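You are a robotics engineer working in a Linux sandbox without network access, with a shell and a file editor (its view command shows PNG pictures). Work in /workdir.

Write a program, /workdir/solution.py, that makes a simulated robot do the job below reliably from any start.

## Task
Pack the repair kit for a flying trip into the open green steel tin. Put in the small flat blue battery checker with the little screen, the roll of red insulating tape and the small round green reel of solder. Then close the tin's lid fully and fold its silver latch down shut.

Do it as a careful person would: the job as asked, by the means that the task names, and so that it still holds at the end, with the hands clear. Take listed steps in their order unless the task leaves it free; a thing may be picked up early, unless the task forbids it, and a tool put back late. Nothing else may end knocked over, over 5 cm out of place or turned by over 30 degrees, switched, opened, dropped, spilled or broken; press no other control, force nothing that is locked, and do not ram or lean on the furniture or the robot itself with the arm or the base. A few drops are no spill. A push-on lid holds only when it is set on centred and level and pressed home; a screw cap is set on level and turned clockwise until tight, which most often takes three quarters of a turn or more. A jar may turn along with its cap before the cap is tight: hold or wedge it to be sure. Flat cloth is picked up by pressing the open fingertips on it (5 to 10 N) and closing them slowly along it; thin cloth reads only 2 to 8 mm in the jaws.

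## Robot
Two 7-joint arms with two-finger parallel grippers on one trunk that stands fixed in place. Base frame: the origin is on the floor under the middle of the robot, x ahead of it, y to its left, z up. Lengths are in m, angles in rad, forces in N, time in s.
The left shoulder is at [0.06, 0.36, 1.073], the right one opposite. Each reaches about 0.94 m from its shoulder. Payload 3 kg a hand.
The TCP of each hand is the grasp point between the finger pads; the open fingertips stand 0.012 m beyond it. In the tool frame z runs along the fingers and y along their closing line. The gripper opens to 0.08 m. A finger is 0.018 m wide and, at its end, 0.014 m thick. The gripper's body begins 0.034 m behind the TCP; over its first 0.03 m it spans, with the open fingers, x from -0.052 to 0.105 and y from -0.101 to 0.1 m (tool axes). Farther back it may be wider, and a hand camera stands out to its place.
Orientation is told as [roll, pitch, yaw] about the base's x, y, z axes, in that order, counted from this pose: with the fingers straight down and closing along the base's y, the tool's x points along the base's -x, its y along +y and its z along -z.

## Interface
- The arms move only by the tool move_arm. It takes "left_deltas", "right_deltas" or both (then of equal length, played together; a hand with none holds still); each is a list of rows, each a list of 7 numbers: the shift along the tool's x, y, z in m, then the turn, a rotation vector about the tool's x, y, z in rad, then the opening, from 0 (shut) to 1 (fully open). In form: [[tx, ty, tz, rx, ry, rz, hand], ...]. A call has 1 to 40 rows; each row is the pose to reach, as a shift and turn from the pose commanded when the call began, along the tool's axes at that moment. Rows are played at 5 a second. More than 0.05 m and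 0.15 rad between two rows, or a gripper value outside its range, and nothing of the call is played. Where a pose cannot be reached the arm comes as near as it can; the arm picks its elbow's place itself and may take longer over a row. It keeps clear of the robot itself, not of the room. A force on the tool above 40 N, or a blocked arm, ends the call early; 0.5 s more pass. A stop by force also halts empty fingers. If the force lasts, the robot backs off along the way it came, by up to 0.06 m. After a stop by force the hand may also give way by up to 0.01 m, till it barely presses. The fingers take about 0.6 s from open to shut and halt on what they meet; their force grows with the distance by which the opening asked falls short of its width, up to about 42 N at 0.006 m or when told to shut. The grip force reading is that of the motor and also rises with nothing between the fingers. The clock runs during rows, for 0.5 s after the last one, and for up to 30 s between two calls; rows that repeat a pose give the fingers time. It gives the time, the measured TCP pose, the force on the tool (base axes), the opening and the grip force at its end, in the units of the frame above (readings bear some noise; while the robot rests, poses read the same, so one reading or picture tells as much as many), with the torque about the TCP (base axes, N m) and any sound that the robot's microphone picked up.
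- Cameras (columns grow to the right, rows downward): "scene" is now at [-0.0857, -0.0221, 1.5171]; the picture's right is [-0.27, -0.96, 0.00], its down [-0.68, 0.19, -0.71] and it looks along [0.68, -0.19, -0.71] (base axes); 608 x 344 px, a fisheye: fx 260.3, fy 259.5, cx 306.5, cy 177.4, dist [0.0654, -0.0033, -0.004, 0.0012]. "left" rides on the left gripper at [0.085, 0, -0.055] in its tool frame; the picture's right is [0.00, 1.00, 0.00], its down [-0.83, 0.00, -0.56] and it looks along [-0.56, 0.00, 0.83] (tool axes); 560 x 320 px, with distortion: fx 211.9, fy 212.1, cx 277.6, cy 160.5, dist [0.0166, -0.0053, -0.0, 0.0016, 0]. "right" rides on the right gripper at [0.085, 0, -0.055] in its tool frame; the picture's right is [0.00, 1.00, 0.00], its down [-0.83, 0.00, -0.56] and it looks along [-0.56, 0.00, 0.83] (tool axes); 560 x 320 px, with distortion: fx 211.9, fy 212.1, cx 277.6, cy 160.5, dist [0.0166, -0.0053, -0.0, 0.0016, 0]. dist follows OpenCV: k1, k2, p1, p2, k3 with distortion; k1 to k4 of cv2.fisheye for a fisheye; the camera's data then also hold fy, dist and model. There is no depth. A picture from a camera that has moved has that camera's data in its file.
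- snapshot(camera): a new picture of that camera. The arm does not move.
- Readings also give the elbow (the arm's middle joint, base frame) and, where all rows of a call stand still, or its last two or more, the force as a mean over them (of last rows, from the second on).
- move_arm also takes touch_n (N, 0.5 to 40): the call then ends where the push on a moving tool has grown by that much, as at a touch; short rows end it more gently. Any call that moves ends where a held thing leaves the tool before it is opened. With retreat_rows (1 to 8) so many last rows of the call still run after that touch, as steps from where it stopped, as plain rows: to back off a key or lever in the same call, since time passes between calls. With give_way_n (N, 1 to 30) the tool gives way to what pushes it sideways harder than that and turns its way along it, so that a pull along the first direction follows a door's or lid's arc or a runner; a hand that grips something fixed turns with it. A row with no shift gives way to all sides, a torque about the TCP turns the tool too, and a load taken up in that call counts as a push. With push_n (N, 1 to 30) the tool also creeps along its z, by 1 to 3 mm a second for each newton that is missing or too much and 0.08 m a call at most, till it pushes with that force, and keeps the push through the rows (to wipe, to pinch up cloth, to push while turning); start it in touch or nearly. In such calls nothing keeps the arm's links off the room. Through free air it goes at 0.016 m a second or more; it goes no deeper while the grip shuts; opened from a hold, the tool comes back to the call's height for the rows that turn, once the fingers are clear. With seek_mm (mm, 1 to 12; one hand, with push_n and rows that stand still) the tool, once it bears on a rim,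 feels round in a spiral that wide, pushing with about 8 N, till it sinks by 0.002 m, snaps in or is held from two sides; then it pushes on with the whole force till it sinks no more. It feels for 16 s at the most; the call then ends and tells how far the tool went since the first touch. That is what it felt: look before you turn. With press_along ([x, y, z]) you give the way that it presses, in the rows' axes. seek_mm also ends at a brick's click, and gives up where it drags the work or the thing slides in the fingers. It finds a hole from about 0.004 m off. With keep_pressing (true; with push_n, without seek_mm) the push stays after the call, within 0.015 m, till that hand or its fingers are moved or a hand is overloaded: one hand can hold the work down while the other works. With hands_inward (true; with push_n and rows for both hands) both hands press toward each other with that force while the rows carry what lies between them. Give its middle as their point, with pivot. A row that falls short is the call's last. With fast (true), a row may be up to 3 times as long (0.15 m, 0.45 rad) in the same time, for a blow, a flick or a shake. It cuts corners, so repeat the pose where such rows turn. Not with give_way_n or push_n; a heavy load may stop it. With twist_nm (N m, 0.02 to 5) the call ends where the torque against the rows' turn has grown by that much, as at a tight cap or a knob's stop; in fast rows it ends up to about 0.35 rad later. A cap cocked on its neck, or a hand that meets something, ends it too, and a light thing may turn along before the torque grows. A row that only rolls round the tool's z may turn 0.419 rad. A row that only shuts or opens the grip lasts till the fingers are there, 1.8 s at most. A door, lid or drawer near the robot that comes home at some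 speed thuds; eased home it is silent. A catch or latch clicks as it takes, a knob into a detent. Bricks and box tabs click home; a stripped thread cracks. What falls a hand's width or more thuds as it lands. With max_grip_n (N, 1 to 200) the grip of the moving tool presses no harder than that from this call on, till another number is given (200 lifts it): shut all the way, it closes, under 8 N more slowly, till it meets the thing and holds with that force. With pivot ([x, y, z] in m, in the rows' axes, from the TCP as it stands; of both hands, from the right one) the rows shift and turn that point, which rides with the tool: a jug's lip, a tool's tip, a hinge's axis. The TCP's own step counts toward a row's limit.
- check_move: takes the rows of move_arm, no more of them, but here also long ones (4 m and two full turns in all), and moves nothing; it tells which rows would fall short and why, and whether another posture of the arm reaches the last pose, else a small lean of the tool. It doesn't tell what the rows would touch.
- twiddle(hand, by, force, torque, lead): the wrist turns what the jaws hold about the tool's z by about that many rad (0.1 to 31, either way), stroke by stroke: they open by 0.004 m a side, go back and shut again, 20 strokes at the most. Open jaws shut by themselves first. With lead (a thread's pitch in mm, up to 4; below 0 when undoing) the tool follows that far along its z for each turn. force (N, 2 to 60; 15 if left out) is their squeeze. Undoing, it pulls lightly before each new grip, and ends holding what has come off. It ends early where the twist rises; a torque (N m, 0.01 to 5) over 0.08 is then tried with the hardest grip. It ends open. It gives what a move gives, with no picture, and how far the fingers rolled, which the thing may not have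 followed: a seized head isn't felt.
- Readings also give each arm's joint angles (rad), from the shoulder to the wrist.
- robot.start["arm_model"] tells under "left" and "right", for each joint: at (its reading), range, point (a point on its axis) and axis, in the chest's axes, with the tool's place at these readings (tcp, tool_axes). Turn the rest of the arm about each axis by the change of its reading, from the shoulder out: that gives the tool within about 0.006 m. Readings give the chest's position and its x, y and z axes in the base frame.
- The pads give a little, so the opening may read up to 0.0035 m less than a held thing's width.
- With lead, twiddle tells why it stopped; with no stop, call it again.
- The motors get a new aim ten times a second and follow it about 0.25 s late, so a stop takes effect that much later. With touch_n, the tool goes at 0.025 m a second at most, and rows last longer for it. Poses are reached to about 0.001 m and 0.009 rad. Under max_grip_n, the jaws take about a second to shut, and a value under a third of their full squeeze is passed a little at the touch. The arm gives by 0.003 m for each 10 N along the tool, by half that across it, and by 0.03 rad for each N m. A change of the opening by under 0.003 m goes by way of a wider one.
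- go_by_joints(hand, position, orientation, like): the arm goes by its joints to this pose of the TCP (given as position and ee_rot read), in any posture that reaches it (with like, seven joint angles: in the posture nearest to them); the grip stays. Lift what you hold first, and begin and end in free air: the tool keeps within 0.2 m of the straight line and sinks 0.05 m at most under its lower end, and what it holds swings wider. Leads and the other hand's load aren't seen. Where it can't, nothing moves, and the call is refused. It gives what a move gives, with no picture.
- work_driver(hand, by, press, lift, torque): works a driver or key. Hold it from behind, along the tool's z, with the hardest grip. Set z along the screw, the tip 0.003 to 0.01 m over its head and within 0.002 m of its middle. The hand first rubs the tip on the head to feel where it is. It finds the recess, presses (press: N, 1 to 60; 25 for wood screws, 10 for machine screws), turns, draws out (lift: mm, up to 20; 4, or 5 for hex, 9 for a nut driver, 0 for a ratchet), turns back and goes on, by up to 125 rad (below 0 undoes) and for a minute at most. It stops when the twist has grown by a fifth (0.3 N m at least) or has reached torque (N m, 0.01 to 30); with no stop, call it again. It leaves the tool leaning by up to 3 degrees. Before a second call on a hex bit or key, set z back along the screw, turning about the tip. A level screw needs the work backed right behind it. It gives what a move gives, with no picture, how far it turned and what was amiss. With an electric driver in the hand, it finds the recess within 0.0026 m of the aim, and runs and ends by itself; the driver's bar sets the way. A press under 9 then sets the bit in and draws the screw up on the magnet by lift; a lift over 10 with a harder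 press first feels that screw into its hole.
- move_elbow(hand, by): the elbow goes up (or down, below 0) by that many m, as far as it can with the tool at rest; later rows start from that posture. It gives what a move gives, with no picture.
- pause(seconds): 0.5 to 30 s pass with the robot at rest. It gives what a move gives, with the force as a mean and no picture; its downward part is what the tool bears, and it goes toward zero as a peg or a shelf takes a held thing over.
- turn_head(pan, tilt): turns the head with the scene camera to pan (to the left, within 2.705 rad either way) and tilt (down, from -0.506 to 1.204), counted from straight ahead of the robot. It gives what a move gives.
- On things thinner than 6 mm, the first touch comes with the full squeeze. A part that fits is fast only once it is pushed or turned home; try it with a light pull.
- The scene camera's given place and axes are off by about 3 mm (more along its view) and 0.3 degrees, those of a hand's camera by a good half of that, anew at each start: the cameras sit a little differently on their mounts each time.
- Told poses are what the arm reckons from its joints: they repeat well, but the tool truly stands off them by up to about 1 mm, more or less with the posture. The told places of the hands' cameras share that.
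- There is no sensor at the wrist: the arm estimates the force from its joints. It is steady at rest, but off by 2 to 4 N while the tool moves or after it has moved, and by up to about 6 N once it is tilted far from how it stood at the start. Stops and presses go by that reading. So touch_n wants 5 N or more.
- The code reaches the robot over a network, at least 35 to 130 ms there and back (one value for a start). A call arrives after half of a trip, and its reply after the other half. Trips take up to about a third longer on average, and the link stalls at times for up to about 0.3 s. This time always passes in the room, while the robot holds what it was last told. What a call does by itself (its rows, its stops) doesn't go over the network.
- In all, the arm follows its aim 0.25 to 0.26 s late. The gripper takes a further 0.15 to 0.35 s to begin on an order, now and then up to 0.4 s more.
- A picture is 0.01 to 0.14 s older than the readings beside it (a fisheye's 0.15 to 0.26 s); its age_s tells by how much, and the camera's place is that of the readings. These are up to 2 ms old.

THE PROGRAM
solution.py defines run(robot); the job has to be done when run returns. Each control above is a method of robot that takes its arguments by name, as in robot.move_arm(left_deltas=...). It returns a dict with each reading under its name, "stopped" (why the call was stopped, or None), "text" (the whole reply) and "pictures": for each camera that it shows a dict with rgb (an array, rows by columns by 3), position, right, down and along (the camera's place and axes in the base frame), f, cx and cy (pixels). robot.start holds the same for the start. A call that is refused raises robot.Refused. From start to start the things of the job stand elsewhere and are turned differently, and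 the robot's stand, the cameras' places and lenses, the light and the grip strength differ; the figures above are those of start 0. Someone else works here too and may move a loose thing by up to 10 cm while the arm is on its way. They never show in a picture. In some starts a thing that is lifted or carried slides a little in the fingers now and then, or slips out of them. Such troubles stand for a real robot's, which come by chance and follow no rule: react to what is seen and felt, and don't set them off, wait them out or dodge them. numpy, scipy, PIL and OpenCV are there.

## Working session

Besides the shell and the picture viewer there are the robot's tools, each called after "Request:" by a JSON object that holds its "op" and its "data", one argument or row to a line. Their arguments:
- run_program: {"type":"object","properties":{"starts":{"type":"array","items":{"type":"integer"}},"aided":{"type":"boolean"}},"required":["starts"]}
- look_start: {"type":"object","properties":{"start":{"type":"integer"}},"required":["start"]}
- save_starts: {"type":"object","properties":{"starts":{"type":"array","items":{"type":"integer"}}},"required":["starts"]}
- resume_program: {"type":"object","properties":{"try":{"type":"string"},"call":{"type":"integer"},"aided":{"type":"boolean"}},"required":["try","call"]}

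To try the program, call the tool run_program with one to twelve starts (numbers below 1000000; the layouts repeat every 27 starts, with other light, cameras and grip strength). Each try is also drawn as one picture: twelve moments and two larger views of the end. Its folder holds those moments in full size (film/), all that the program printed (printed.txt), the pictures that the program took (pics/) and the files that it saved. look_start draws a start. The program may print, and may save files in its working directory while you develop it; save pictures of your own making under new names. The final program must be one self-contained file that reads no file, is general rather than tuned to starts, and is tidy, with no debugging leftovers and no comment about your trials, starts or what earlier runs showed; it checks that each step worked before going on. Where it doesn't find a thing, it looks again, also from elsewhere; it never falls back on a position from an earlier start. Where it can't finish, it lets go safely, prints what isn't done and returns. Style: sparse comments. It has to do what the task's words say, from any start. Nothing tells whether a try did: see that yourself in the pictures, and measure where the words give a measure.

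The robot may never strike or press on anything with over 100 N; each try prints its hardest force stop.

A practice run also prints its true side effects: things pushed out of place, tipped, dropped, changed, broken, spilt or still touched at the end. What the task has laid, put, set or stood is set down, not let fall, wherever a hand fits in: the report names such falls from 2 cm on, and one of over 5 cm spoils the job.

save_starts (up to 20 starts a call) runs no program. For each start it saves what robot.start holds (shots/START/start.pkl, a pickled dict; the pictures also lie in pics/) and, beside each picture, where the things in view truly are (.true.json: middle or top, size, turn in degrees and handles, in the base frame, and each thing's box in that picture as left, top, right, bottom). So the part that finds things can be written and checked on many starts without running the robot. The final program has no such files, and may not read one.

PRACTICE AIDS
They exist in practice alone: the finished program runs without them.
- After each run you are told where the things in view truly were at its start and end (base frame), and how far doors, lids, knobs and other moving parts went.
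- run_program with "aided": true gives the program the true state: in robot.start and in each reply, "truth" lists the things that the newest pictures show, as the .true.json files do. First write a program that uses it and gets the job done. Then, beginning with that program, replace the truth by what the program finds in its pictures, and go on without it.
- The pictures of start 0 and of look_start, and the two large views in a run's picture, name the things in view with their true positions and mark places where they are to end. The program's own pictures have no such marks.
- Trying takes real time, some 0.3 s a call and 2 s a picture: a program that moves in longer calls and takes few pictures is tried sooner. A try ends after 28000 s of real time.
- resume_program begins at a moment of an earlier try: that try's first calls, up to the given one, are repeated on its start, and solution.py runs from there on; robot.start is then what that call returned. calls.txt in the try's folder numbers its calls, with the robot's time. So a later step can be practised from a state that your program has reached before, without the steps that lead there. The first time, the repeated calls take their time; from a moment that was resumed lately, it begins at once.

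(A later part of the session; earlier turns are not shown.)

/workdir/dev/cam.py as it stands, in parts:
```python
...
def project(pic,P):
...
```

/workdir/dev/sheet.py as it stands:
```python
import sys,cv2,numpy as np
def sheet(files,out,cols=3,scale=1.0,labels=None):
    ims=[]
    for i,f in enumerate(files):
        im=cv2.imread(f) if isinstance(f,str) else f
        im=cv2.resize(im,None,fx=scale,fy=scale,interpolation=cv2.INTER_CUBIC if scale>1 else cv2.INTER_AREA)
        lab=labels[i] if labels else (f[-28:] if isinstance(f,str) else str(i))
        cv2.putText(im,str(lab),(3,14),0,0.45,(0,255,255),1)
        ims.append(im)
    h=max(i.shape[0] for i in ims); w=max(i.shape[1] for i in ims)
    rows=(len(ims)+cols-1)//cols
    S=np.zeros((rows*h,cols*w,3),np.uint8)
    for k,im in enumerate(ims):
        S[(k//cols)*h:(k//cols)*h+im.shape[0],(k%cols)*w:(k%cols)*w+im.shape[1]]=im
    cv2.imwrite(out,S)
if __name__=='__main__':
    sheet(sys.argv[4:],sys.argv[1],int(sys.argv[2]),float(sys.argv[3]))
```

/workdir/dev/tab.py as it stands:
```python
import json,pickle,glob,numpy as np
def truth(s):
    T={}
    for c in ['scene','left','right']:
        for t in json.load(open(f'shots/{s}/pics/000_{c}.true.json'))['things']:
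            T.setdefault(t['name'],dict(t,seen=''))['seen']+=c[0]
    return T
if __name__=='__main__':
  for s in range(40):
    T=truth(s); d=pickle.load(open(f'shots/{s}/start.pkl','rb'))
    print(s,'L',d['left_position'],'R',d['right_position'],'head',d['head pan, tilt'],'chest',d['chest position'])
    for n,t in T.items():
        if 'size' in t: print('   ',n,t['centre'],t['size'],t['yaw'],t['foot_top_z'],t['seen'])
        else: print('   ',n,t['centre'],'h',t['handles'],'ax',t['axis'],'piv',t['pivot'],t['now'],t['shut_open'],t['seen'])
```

```bash
cd /workdir; python3 dev/sheet.py /tmp/s1.png 3 1 $(for s in 0 1 2 3 4 5 6 7 8 9 10 11; do echo shots/$s/pics/000_scene.png; done); ls shots/0/pics; cat shots/0/pics/000_scene.true.json | head -80; ls runs
```

```text
000_left.json
000_left.png
000_left.true.json
000_right.json
000_right.png
000_right.true.json
000_scene.json
000_scene.png
000_scene.true.json
{"time_s": 0.0, "things": [{"name": "pack checker", "centre": [0.683, 0.366, 0.913], "size": [0.062, 0.088, 0.027], "yaw": -125.0, "tilt": 0, "foot_top_z": [0.9, 0.927], "box": [138, 160, 165, 182]}, {"name": "steel battery tin", "centre": [0.66, 0.138, 0.967], "size": [0.22, 0.136, 0.135], "yaw": 6.0, "tilt": 0, "foot_top_z": [0.9, 1.035], "box": [179, 115, 232, 192]}, {"name": "insulating tape", "centre": [0.638, -0.229, 0.909], "size": [0.062, 0.062, 0.019], "yaw": -160.0, "tilt": 0, "foot_top_z": [0.9, 0.919], "box": [299, 141, 316, 156]}, {"name": "solder reel", "centre": [0.786, -0.368, 0.911], "size": [0.048, 0.048, 0.022], "yaw": -122.0, "tilt": 0, "foot_top_z": [0.9, 0.922], "box": [324, 117, 336, 127]}, {"name": "battery tin lid", "centre": [0.652, 0.217, 1.104], "handles": [[0.649, 0.246, 1.133]], "moves": "turns", "axis": [-0.99, -0.11, 0.0], "pivot":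 [0.653, 0.206, 1.037], "now": 98.0, "shut_open": [0.0, 98.0], "box": [156, 91, 184, 161]}, {"name": "battery tin latch", "centre": [0.649, 0.24, 1.191], "handles": [[0.648, 0.254, 1.207]], "moves": "turns", "axis": [-0.99, -0.11, 0.0], "pivot": [0.651, 0.226, 1.168], "now": 100.0, "shut_open": [0.0, 100.0], "box": [146, 94, 162, 113]}]}002_start1
004_start1
005_start1
006_start1
007_start1
008_start1
009_start1
010_start1
```

View /tmp/s1.png

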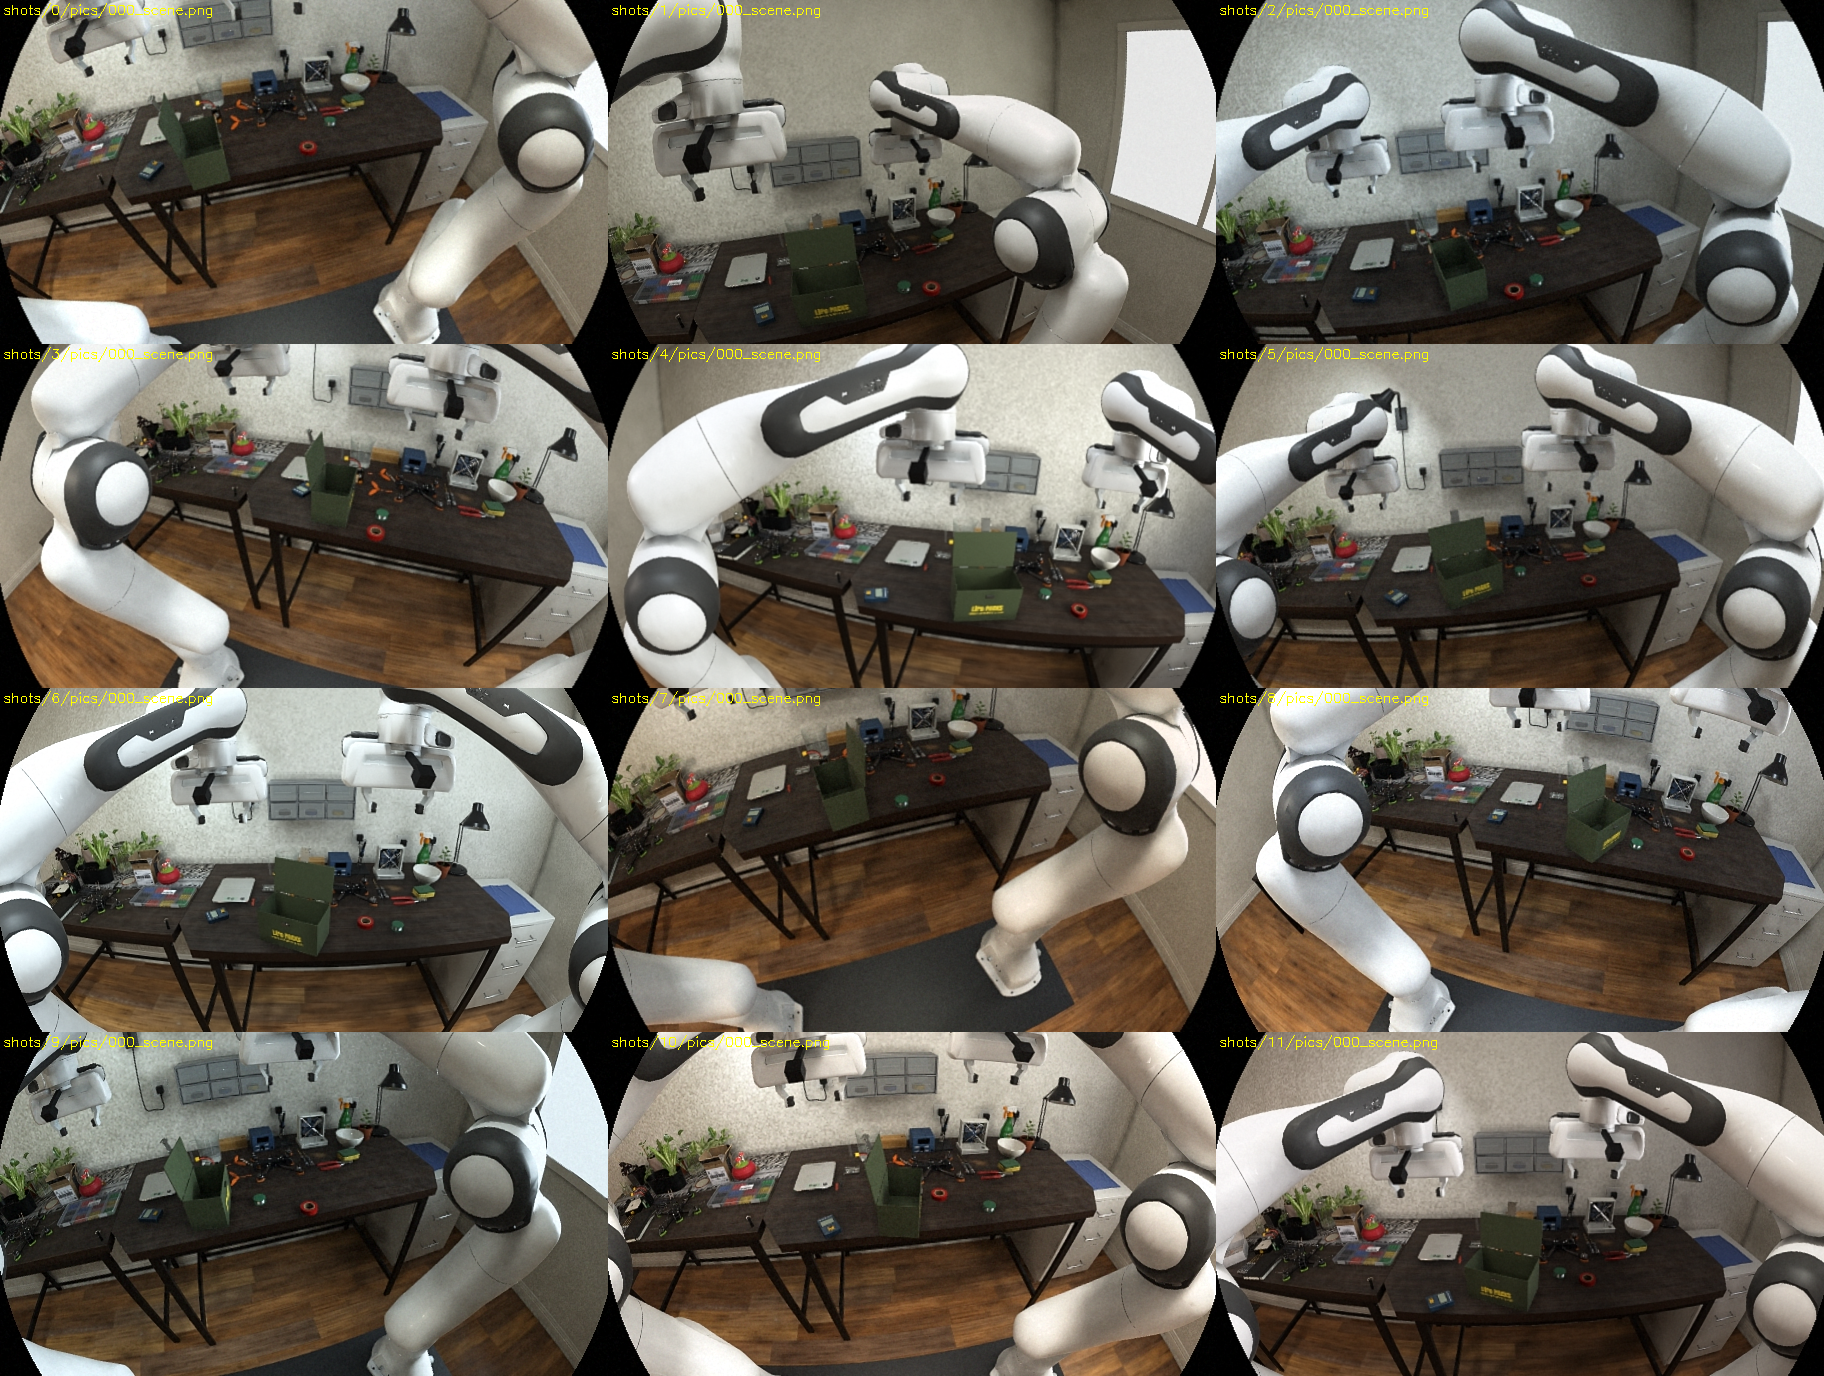

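```bash
cd /workdir; python3 - <<'E'
import sys; sys.path.insert(0,'dev')
from tab import truth
import pickle,numpy as np
for s in range(27):
    T=truth(s); d=pickle.load(open(f'shots/{s}/start.pkl','rb'))
    f=lambda n:f"{T[n]['centre'][0]:.2f},{T[n]['centre'][1]:+.2f}"
    print(f"{s:2d} tin {f('steel battery tin')} yaw {T['steel battery tin']['yaw']:+4.0f} | chk {f('pack checker')} {T['pack checker']['yaw']:+4.0f} | tape {f('insulating tape')} | reel {f('solder reel')} | L {np.round(d['left_position'],2)} R {np.round(d['right_position'],2)}")
E
python3 dev/sheet.py /tmp/s1.png 4 0.85 $(for s in 0 2 3 16 17 19 20 23 24 26; do echo shots/$s/pics/000_left.png shots/$s/pics/000_right.png; done)
```

```text
 0 tin 0.66,+0.14 yaw   +6 | chk 0.68,+0.37 -125 | tape 0.64,-0.23 | reel 0.79,-0.37 | L [0.43 0.23 1.39] R [ 0.33 -0.08  1.45]
 1 tin 0.61,-0.06 yaw  -94 | chk 0.64,+0.18 +104 | tape 0.57,-0.41 | reel 0.61,-0.32 | L [0.33 0.08 1.44] R [ 0.55 -0.31  1.36]
 2 tin 0.66,-0.04 yaw  +11 | chk 0.66,+0.31 +172 | tape 0.56,-0.21 | reel 0.59,-0.30 | L [0.53 0.19 1.35] R [ 0.39 -0.14  1.42]
 3 tin 0.73,+0.17 yaw   +1 | chk 0.80,+0.32 -114 | tape 0.61,-0.01 | reel 0.72,-0.02 | L [0.46 0.34 1.4 ] R [ 0.4  -0.07  1.38]
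 4 tin 0.67,-0.04 yaw  -77 | chk 0.64,+0.35  +22 | tape 0.69,-0.41 | reel 0.78,-0.29 | L [0.39 0.11 1.4 ] R [ 0.48 -0.3   1.39]
 5 tin 0.75,+0.04 yaw  -69 | chk 0.73,+0.34  -37 | tape 0.72,-0.44 | reel 0.84,-0.18 | L [0.57 0.28 1.35] R [ 0.44 -0.21  1.41]
 6 tin 0.66,+0.03 yaw -113 | chk 0.77,+0.35 -149 | tape 0.72,-0.25 | reel 0.69,-0.37 | L [0.46 0.17 1.41] R [ 0.37 -0.17  1.45]
 7 tin 0.67,+0.01 yaw -173 | chk 0.74,+0.36  +73 | tape 0.70,-0.38 | reel 0.61,-0.20 | L [0.44 0.2  1.41] R [ 0.47 -0.27  1.37]
 8 tin 0.74,-0.05 yaw  -34 | chk 0.79,+0.37  +87 | tape 0.76,-0.43 | reel 0.76,-0.21 | L [0.47 0.14 1.39] R [ 0.36 -0.19  1.44]
 9 tin 0.72,+0.07 yaw   -8 | chk 0.75,+0.33 +160 | tape 0.61,-0.27 | reel 0.71,-0.11 | L [0.52 0.32 1.38] R [ 0.45 -0.18  1.41]
10 tin 0.61,-0.09 yaw  -12 | chk 0.58,+0.17 +116 | tape 0.70,-0.24 | reel 0.60,-0.42 | L [0.4  0.09 1.4 ] R [ 0.41 -0.26  1.43]
11 tin 0.63,+0.03 yaw -111 | chk 0.57,+0.25  +27 | tape 0.67,-0.29 | reel 0.72,-0.19 | L [0.44 0.19 1.36] R [ 0.45 -0.19  1.4 ]
12 tin 0.62,+0.07 yaw -135 | chk 0.62,+0.32 +102 | tape 0.74,-0.44 | reel 0.73,-0.32 | L [0.39 0.13 1.43] R [ 0.45 -0.19  1.37]
13 tin 0.71,+0.02 yaw -139 | chk 0.72,+0.34  +80 | tape 0.68,-0.48 | reel 0.71,-0.40 | L [0.38 0.16 1.43] R [ 0.43 -0.23  1.35]
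14 tin 0.66,-0.09 yaw  -66 | chk 0.65,+0.20 -119 | tape 0.67,-0.45 | reel 0.76,-0.38 | L [0.4  0.07 1.39] R [ 0.44 -0.31  1.4 ]
15 tin 0.65,-0.03 yaw  -74 | chk 0.69,+0.40  +36 | tape 0.70,-0.30 | reel 0.79,-0.36 | L [0.32 0.1  1.44] R [ 0.5  -0.26  1.35]
16 tin 0.68,-0.12 yaw -164 | chk 0.63,+0.27 -154 | tape 0.76,-0.37 | reel 0.72,-0.28 | L [0.41 0.04 1.37] R [ 0.49 -0.28  1.38]
17 tin 0.63,+0.11 yaw  +87 | chk 0.62,+0.37  +94 | tape 0.76,-0.32 | reel 0.77,-0.11 | L [0.42 0.24 1.43] R [ 0.39 -0.14  1.43]
18 tin 0.72,+0.05 yaw  -19 | chk 0.68,+0.37  -44 | tape 0.74,-0.42 | reel 0.78,-0.17 | L [0.48 0.26 1.41] R [ 0.39 -0.12  1.4 ]
19 tin 0.63,+0.03 yaw  +25 | chk 0.67,+0.26  -63 | tape 0.69,-0.47 | reel 0.71,-0.25 | L [0.37 0.18 1.45] R [ 0.43 -0.23  1.39]
20 tin 0.70,+0.02 yaw +128 | chk 0.73,+0.38 -177 | tape 0.68,-0.24 | reel 0.74,-0.34 | L [0.39 0.12 1.42] R [ 0.44 -0.2   1.37]
21 tin 0.72,-0.02 yaw  -69 | chk 0.66,+0.25   +6 | tape 0.83,-0.36 | reel 0.70,-0.37 | L [0.52 0.2  1.36] R [ 0.38 -0.15  1.43]
22 tin 0.62,-0.14 yaw  +13 | chk 0.62,+0.27  +27 | tape 0.64,-0.35 | reel 0.59,-0.44 | L [0.39 0.12 1.42] R [ 0.41 -0.26  1.43]
23 tin 0.72,+0.03 yaw  +12 | chk 0.69,+0.27  -67 | tape 0.72,-0.22 | reel 0.84,-0.35 | L [0.46 0.16 1.36] R [ 0.53 -0.25  1.37]
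24 tin 0.71,+0.03 yaw +155 | chk 0.66,+0.22  +99 | tape 0.64,-0.25 | reel 0.67,-0.45 | L [0.47 0.11 1.37] R [ 0.47 -0.27  1.4 ]
25 tin 0.71,+0.01 yaw -137 | chk 0.71,+0.33 -128 | tape 0.60,-0.44 | reel 0.79,-0.17 | L [0.39 0.13 1.42] R [ 0.42 -0.25  1.43]
26 tin 0.38,+0.53 yaw -156 | chk 0.24,+0.71  -77 | tape 0.80,+0.19 | reel 0.50,+0.28 | L [0.27 0.41 1.36] R [ 0.45 -0.36  1.36]
```

View /tmp/s1.png

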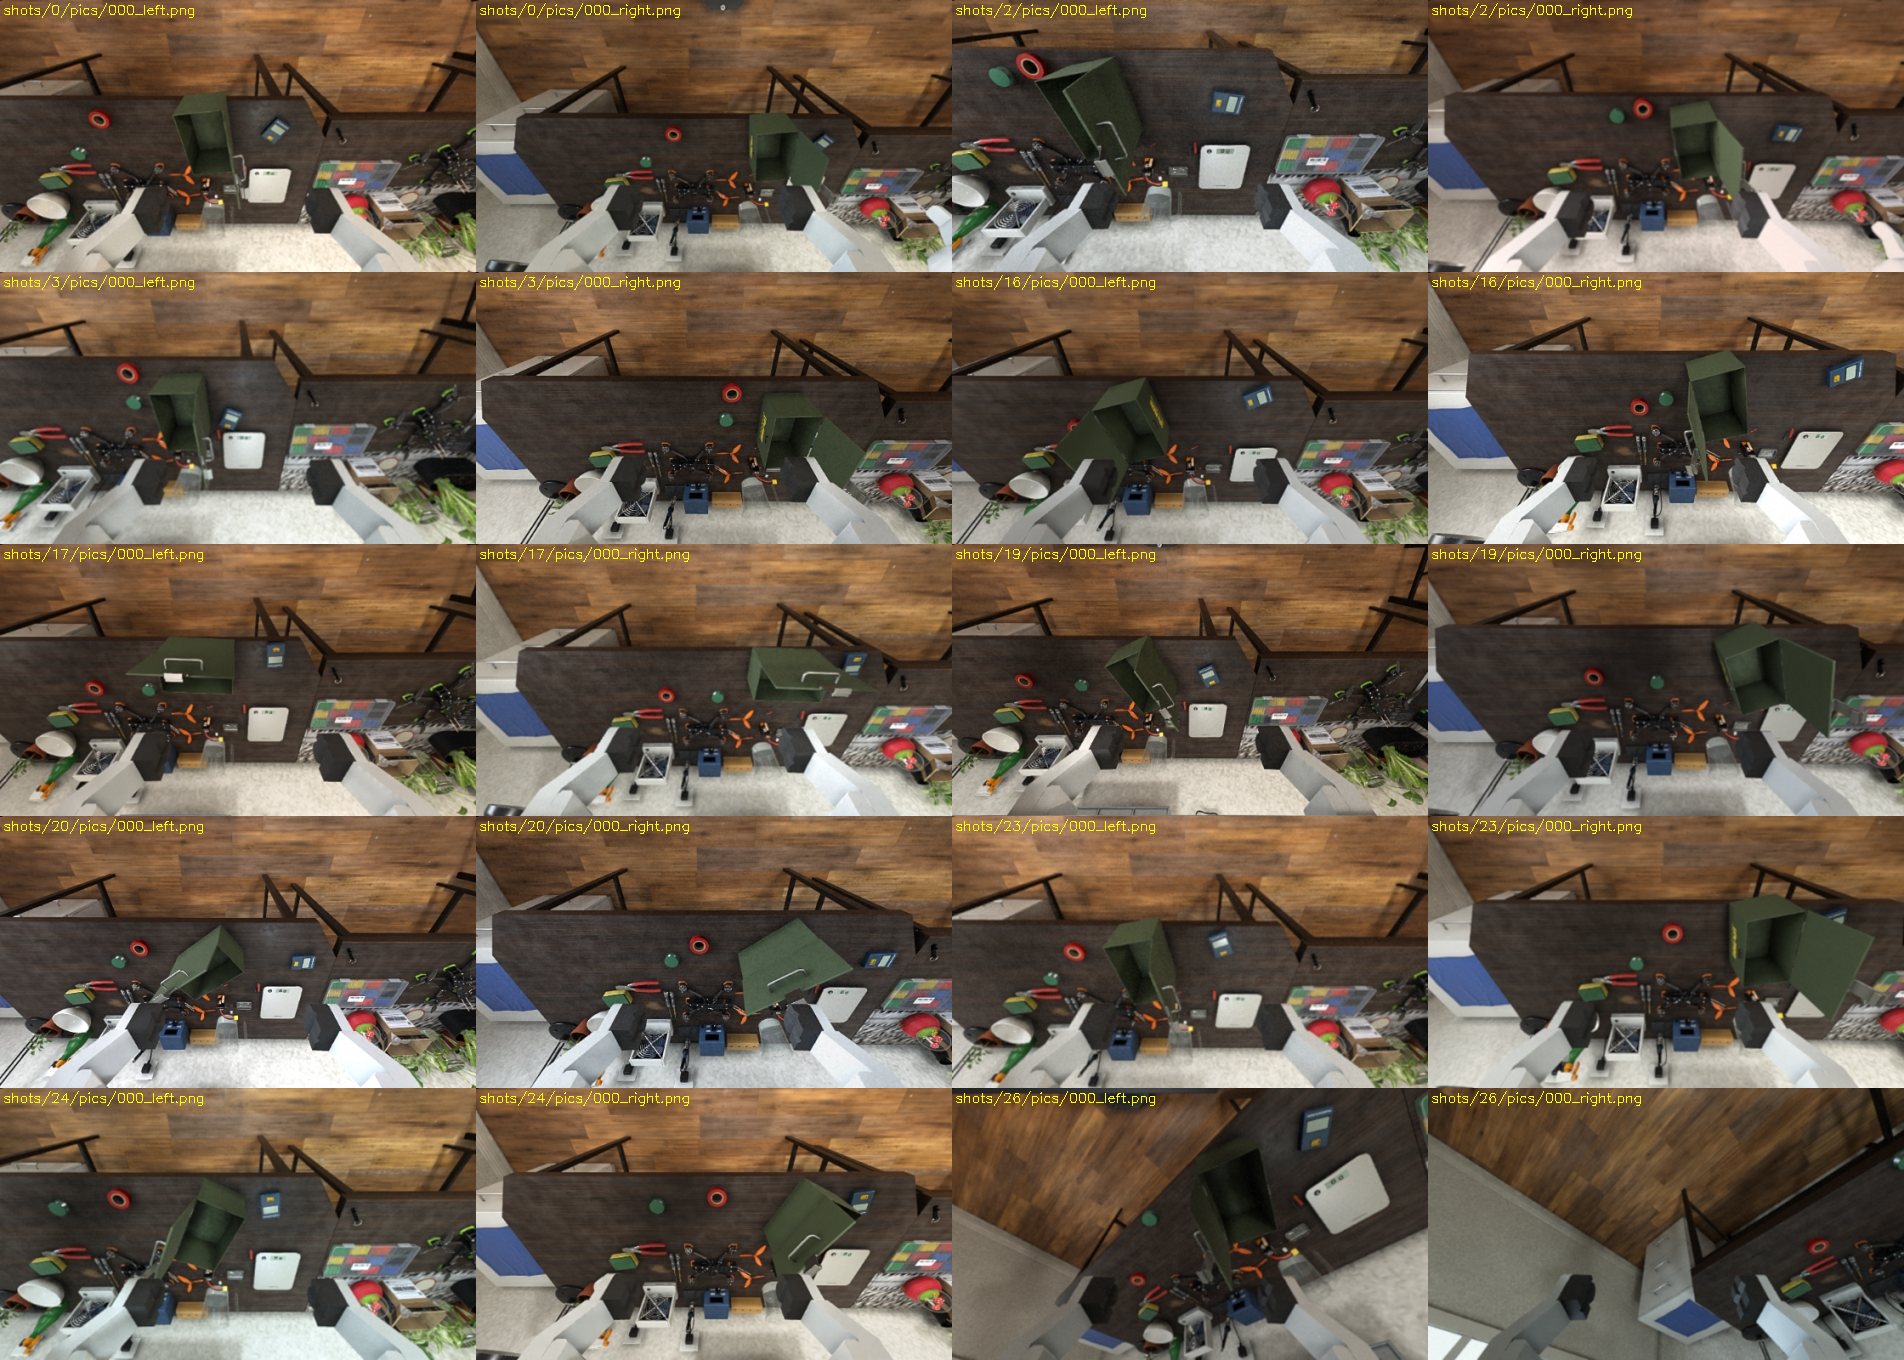

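```bash
cd /workdir; cat > /tmp/col.py <<'E'
import sys,pickle; sys.path.insert(0,'dev')
exec(''.join(open(f'src/{f}.py').read() for f in('a_head','b_arm')))
from cam import project
from sheet import sheet
ims=[]
for s in (0,5,7,9,12,26):
    st=pickle.load(open(f'shots/{s}/start.pkl','rb'))
    for c in ('scene','left','right'):
        p=st['pictures'][c]; rgb=cv2.GaussianBlur(p['rgb'].astype(np.float32),(0,0),0.8)+4
        ab=np.log(rgb[...,[0,2]]/rgb[...,1:2]); dark=(rgb.mean(-1)>15)&(rgb.mean(-1)<90)
        t=np.array([.14,-.12]); x=ab[dark]
        for _ in range(10):
            w=np.exp(-((x-t)**2).sum(-1)/2/.06**2); t=w@x/w.sum()
        print(s,c,t.round(3),round(w.sum()/dark.size,3),np.average(rgb.mean(-1)[dark],weights=w).round())
        d=ab-t; g=-(d[...,0]+d[...,1])/2
        ims.append(np.clip(np.dstack([(d[...,1]-d[...,0])/.6,g/.25,d[...,0]/.8])*255,0,255).astype(np.uint8))
sheet(ims,'/tmp/s1.png',3,1.0)
print(st['pictures']['left'].keys())
E
python3 /tmp/col.py; cat dev/sheet.py; cat runs/008_start1/calls.txt | head -20; ls runs/008_start1 runs/008_start1/pics | head -60
```

```text
0 scene [ 0.102 -0.136] 0.099 50.0
0 left [ 0.165 -0.155] 0.189 56.0
0 right [ 0.148 -0.152] 0.153 49.0
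5 scene [ 0.079 -0.11 ] 0.119 53.0
5 left [ 0.185 -0.151] 0.219 51.0
5 right [ 0.102 -0.103] 0.182 44.0
7 scene [ 0.149 -0.181] 0.112 47.0
7 left [ 0.099 -0.126] 0.169 59.0
7 right [ 0.107 -0.137] 0.207 54.0
9 scene [ 0.046 -0.122] 0.167 57.0
9 left [ 0.133 -0.145] 0.207 48.0
9 right [ 0.122 -0.138] 0.2 53.0
12 scene [ 0.14  -0.161] 0.113 46.0
12 left [ 0.158 -0.137] 0.18 49.0
12 right [ 0.234 -0.193] 0.224 46.0
26 scene [ 0.023 -0.061] 0.115 49.0
26 left [ 0.129 -0.121] 0.213 45.0
26 right [ 0.057 -0.096] 0.115 45.0
dict_keys(['position', 'right', 'down', 'along', 'f', 'cx', 'cy', 'fy', 'dist', 'model', 'age_s', 'rgb'])
import sys,cv2,numpy as np
def sheet(files,out,cols=3,scale=1.0,labels=None):
    ims=[]
    for i,f in enumerate(files):
        im=cv2.imread(f) if isinstance(f,str) else f
        im=cv2.resize(im,None,fx=scale,fy=scale,interpolation=cv2.INTER_CUBIC if scale>1 else cv2.INTER_AREA)
        lab=labels[i] if labels else (f[-28:] if isinstance(f,str) else str(i))
        cv2.putText(im,str(lab),(3,14),0,0.45,(0,255,255),1)
        ims.append(im)
    h=max(i.shape[0] for i in ims); w=max(i.shape[1] for i in ims)
    rows=(len(ims)+cols-1)//cols
    S=np.zeros((rows*h,cols*w,3),np.uint8)
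    for k,im in enumerate(ims):
        S[(k//cols)*h:(k//cols)*h+im.shape[0],(k%cols)*w:(k%cols)*w+im.shape[1]]=im
    cv2.imwrite(out,S)
if __name__=='__main__':
    sheet(sys.argv[4:],sys.argv[1],int(sys.argv[2]),float(sys.argv[3]))
1 1.3 s turn_head
2 7.3 s move_arm
3 7.3 s snapshot
4 9.9 s move_arm
5 9.9 s snapshot
6 12.7 s move_arm
7 12.8 s snapshot
8 12.8 s snapshot
9 15.6 s move_arm
10 15.6 s snapshot
11 15.7 s snapshot
12 18.0 s move_arm
13 18.1 s snapshot
14 18.1 s snapshot
15 20.1 s move_arm
16 20.1 s snapshot
17 20.2 s snapshot
18 21.1 s move_arm
19 21.2 s snapshot
20 21.2 s snapshot
runs/008_start1:
calls.txt
film
film.png
log.pkl
pics
printed.txt
solution.py

runs/008_start1/pics:
000_left.json
000_left.png
000_right.json
000_right.png
000_scene.json
000_scene.png
004_left.json
004_left.png
006_right.json
006_right.png
009_right.json
009_right.png
010_left.json
010_left.png
012_left.json
012_left.png
013_right.json
013_right.png
016_left.json
016_left.png
017_right.json
017_right.png
019_left.json
019_left.png
020_right.json
020_right.png
022_left.json
022_left.png
023_right.json
023_right.png
025_left.json
025_left.png
029_left.json
029_left.png
031_left.json
031_left.png
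034_left.json
034_left.png
036_left.json
036_left.png
038_left.json
038_left.png
040_left.json
040_left.png
042_left.json
042_left.png
044_left.json
044_left.png
047_left.json
047_left.png
```

View /tmp/s1.png

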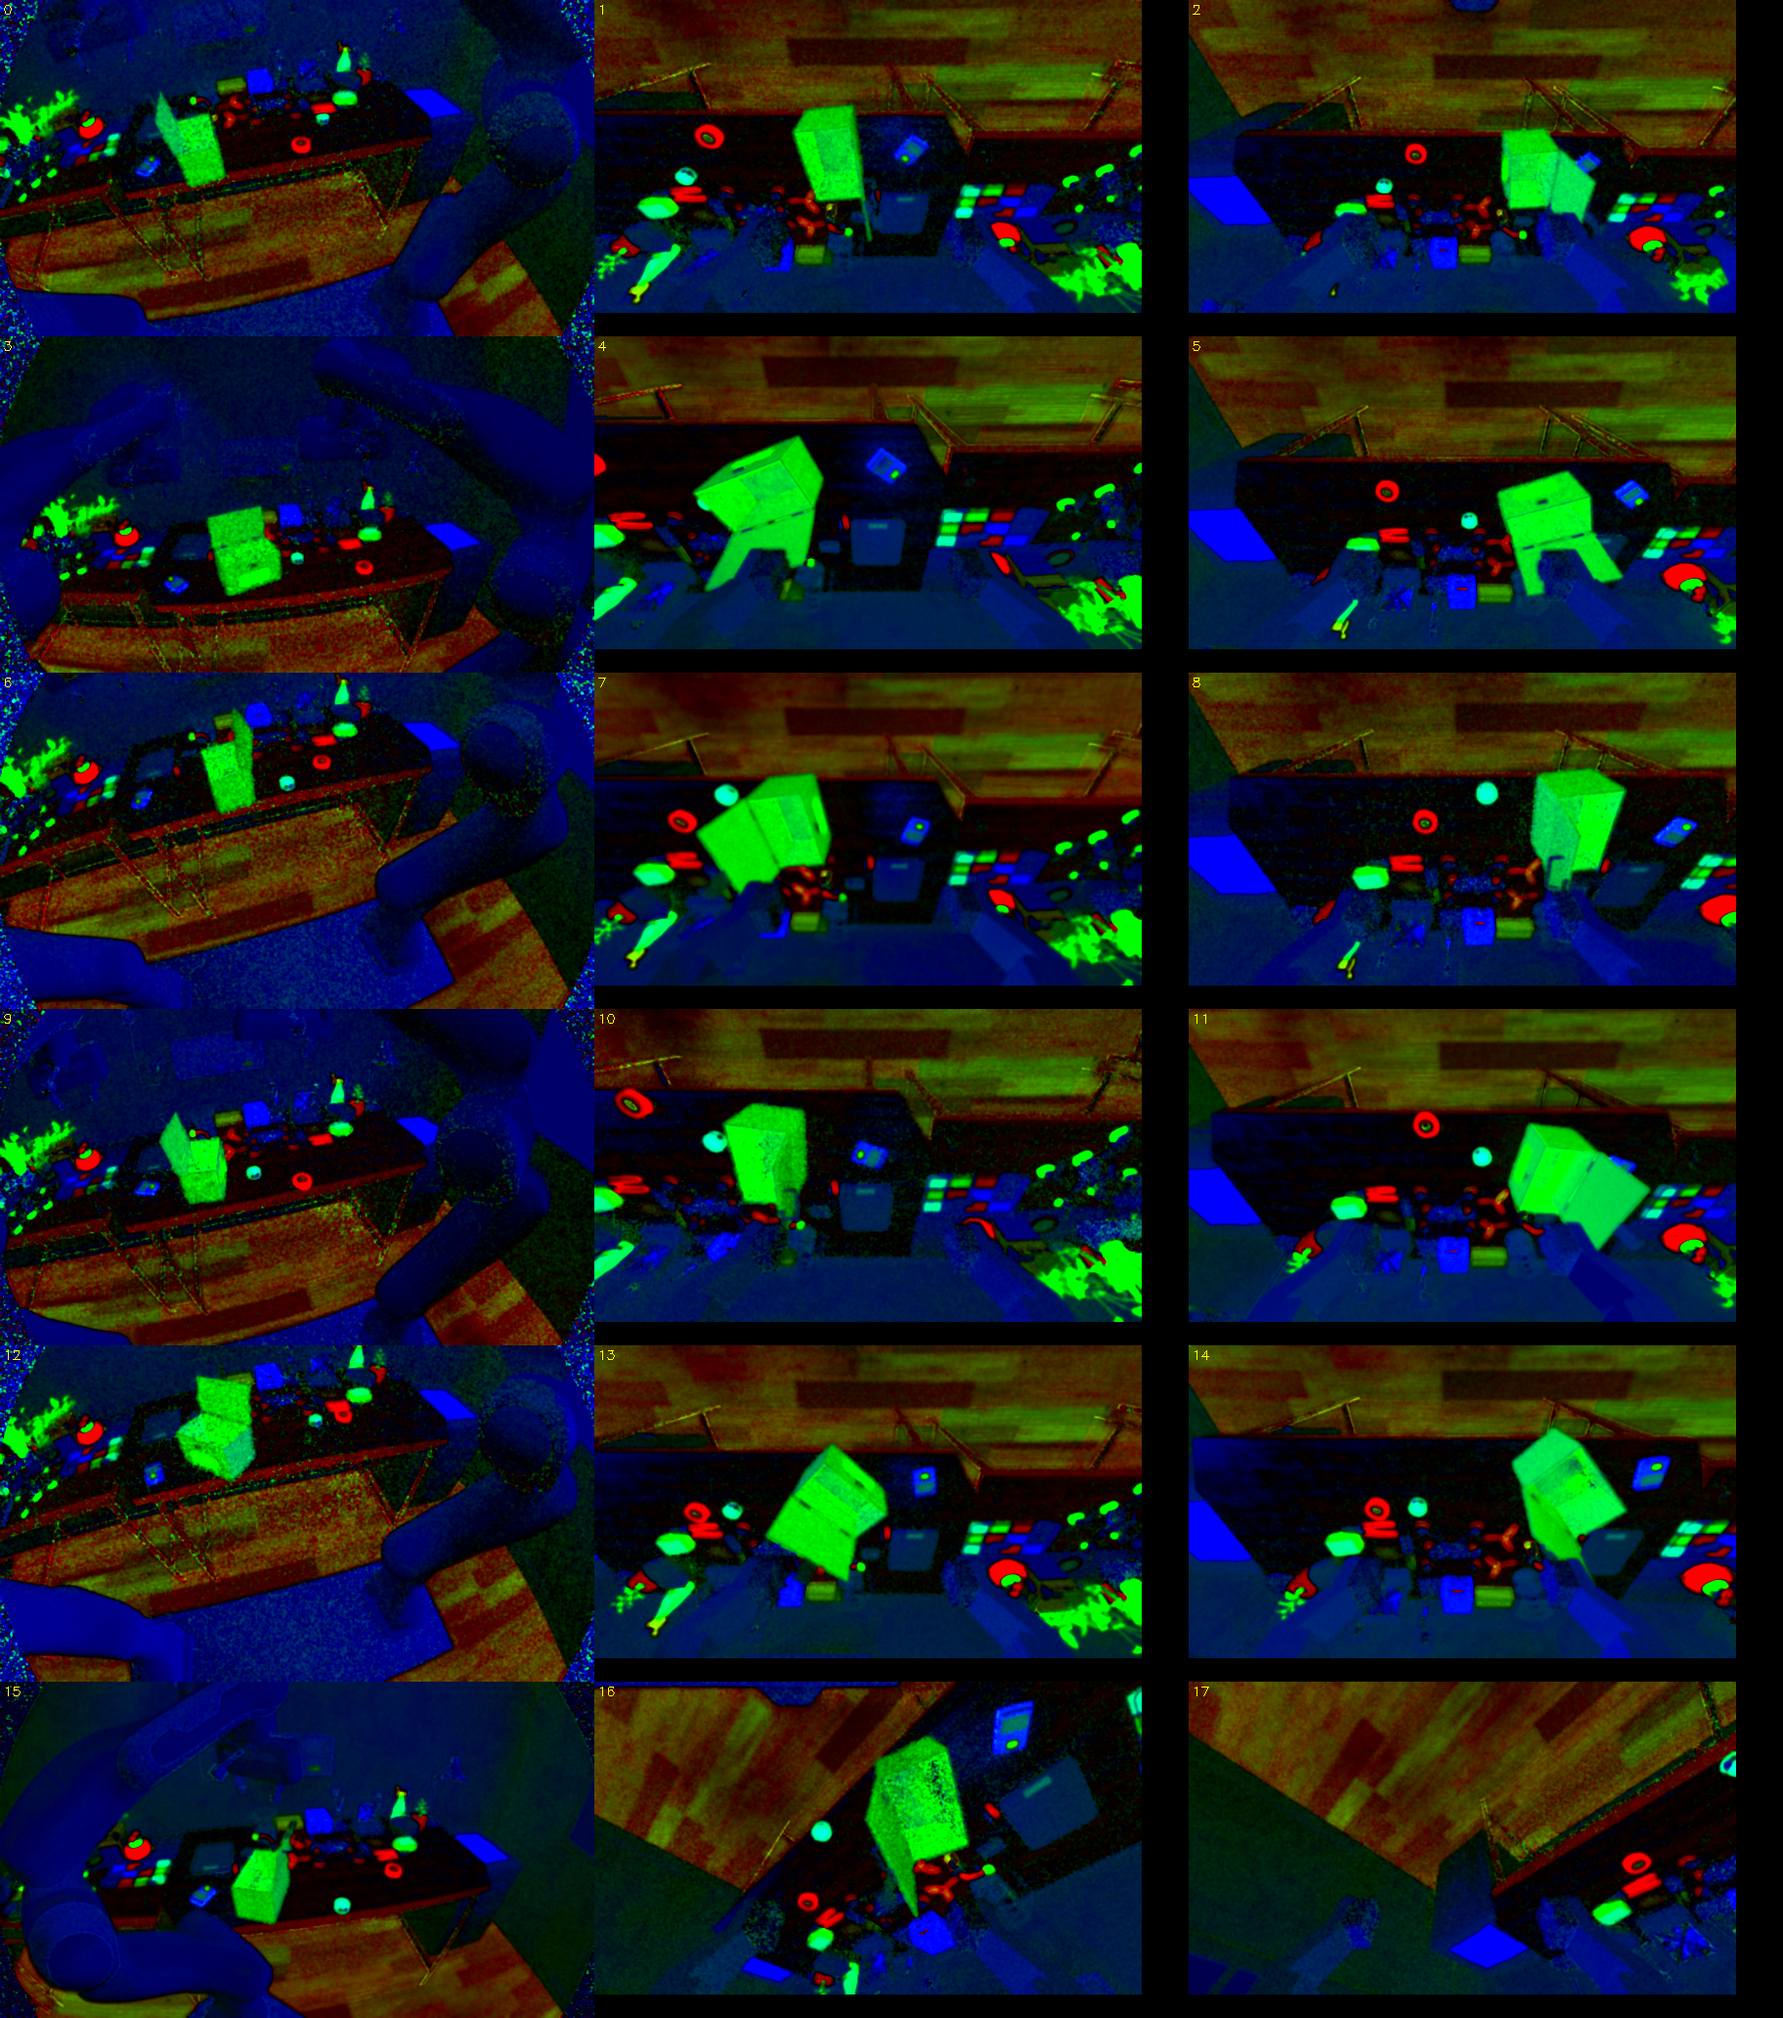

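```bash
cd /workdir; cat > dev/crop_things.py <<'E'
import sys,pickle; sys.path.insert(0,'dev')
import numpy as np,cv2
from cam import project
from sheet import sheet
from tab import truth
name=sys.argv[1]; ims=[]
for s in range(40):
    st=pickle.load(open(f'shots/{s}/start.pkl','rb')); T=truth(s)
    c='left' if 'check' in name else 'right'
    p=st['pictures'][c]; u,v=project(p,np.array(T[name]['centre'])).round().astype(int)
    im=cv2.copyMakeBorder(p['rgb'][...,::-1],40,40,40,40,0)[max(v+14,0):v+66,max(u+14,0):u+66]
    if im.size: ims.append(im.copy())
sheet(ims,sys.argv[2],10,3.5)
E
python3 dev/crop_things.py "pack checker" /tmp/a.png; python3 dev/crop_things.py "solder reel" /tmp/b.png; python3 dev/sheet.py /tmp/s1.png 1 1 /tmp/a.png /tmp/b.png; grep -n "held\|lift\|grasp" runs/009_start1/printed.txt | head; python3 dev/sheet.py /tmp/s2.png 4 0.8 $(ls runs/006_start1/pics/*.png | head -28)
```

```text
(no output)
```

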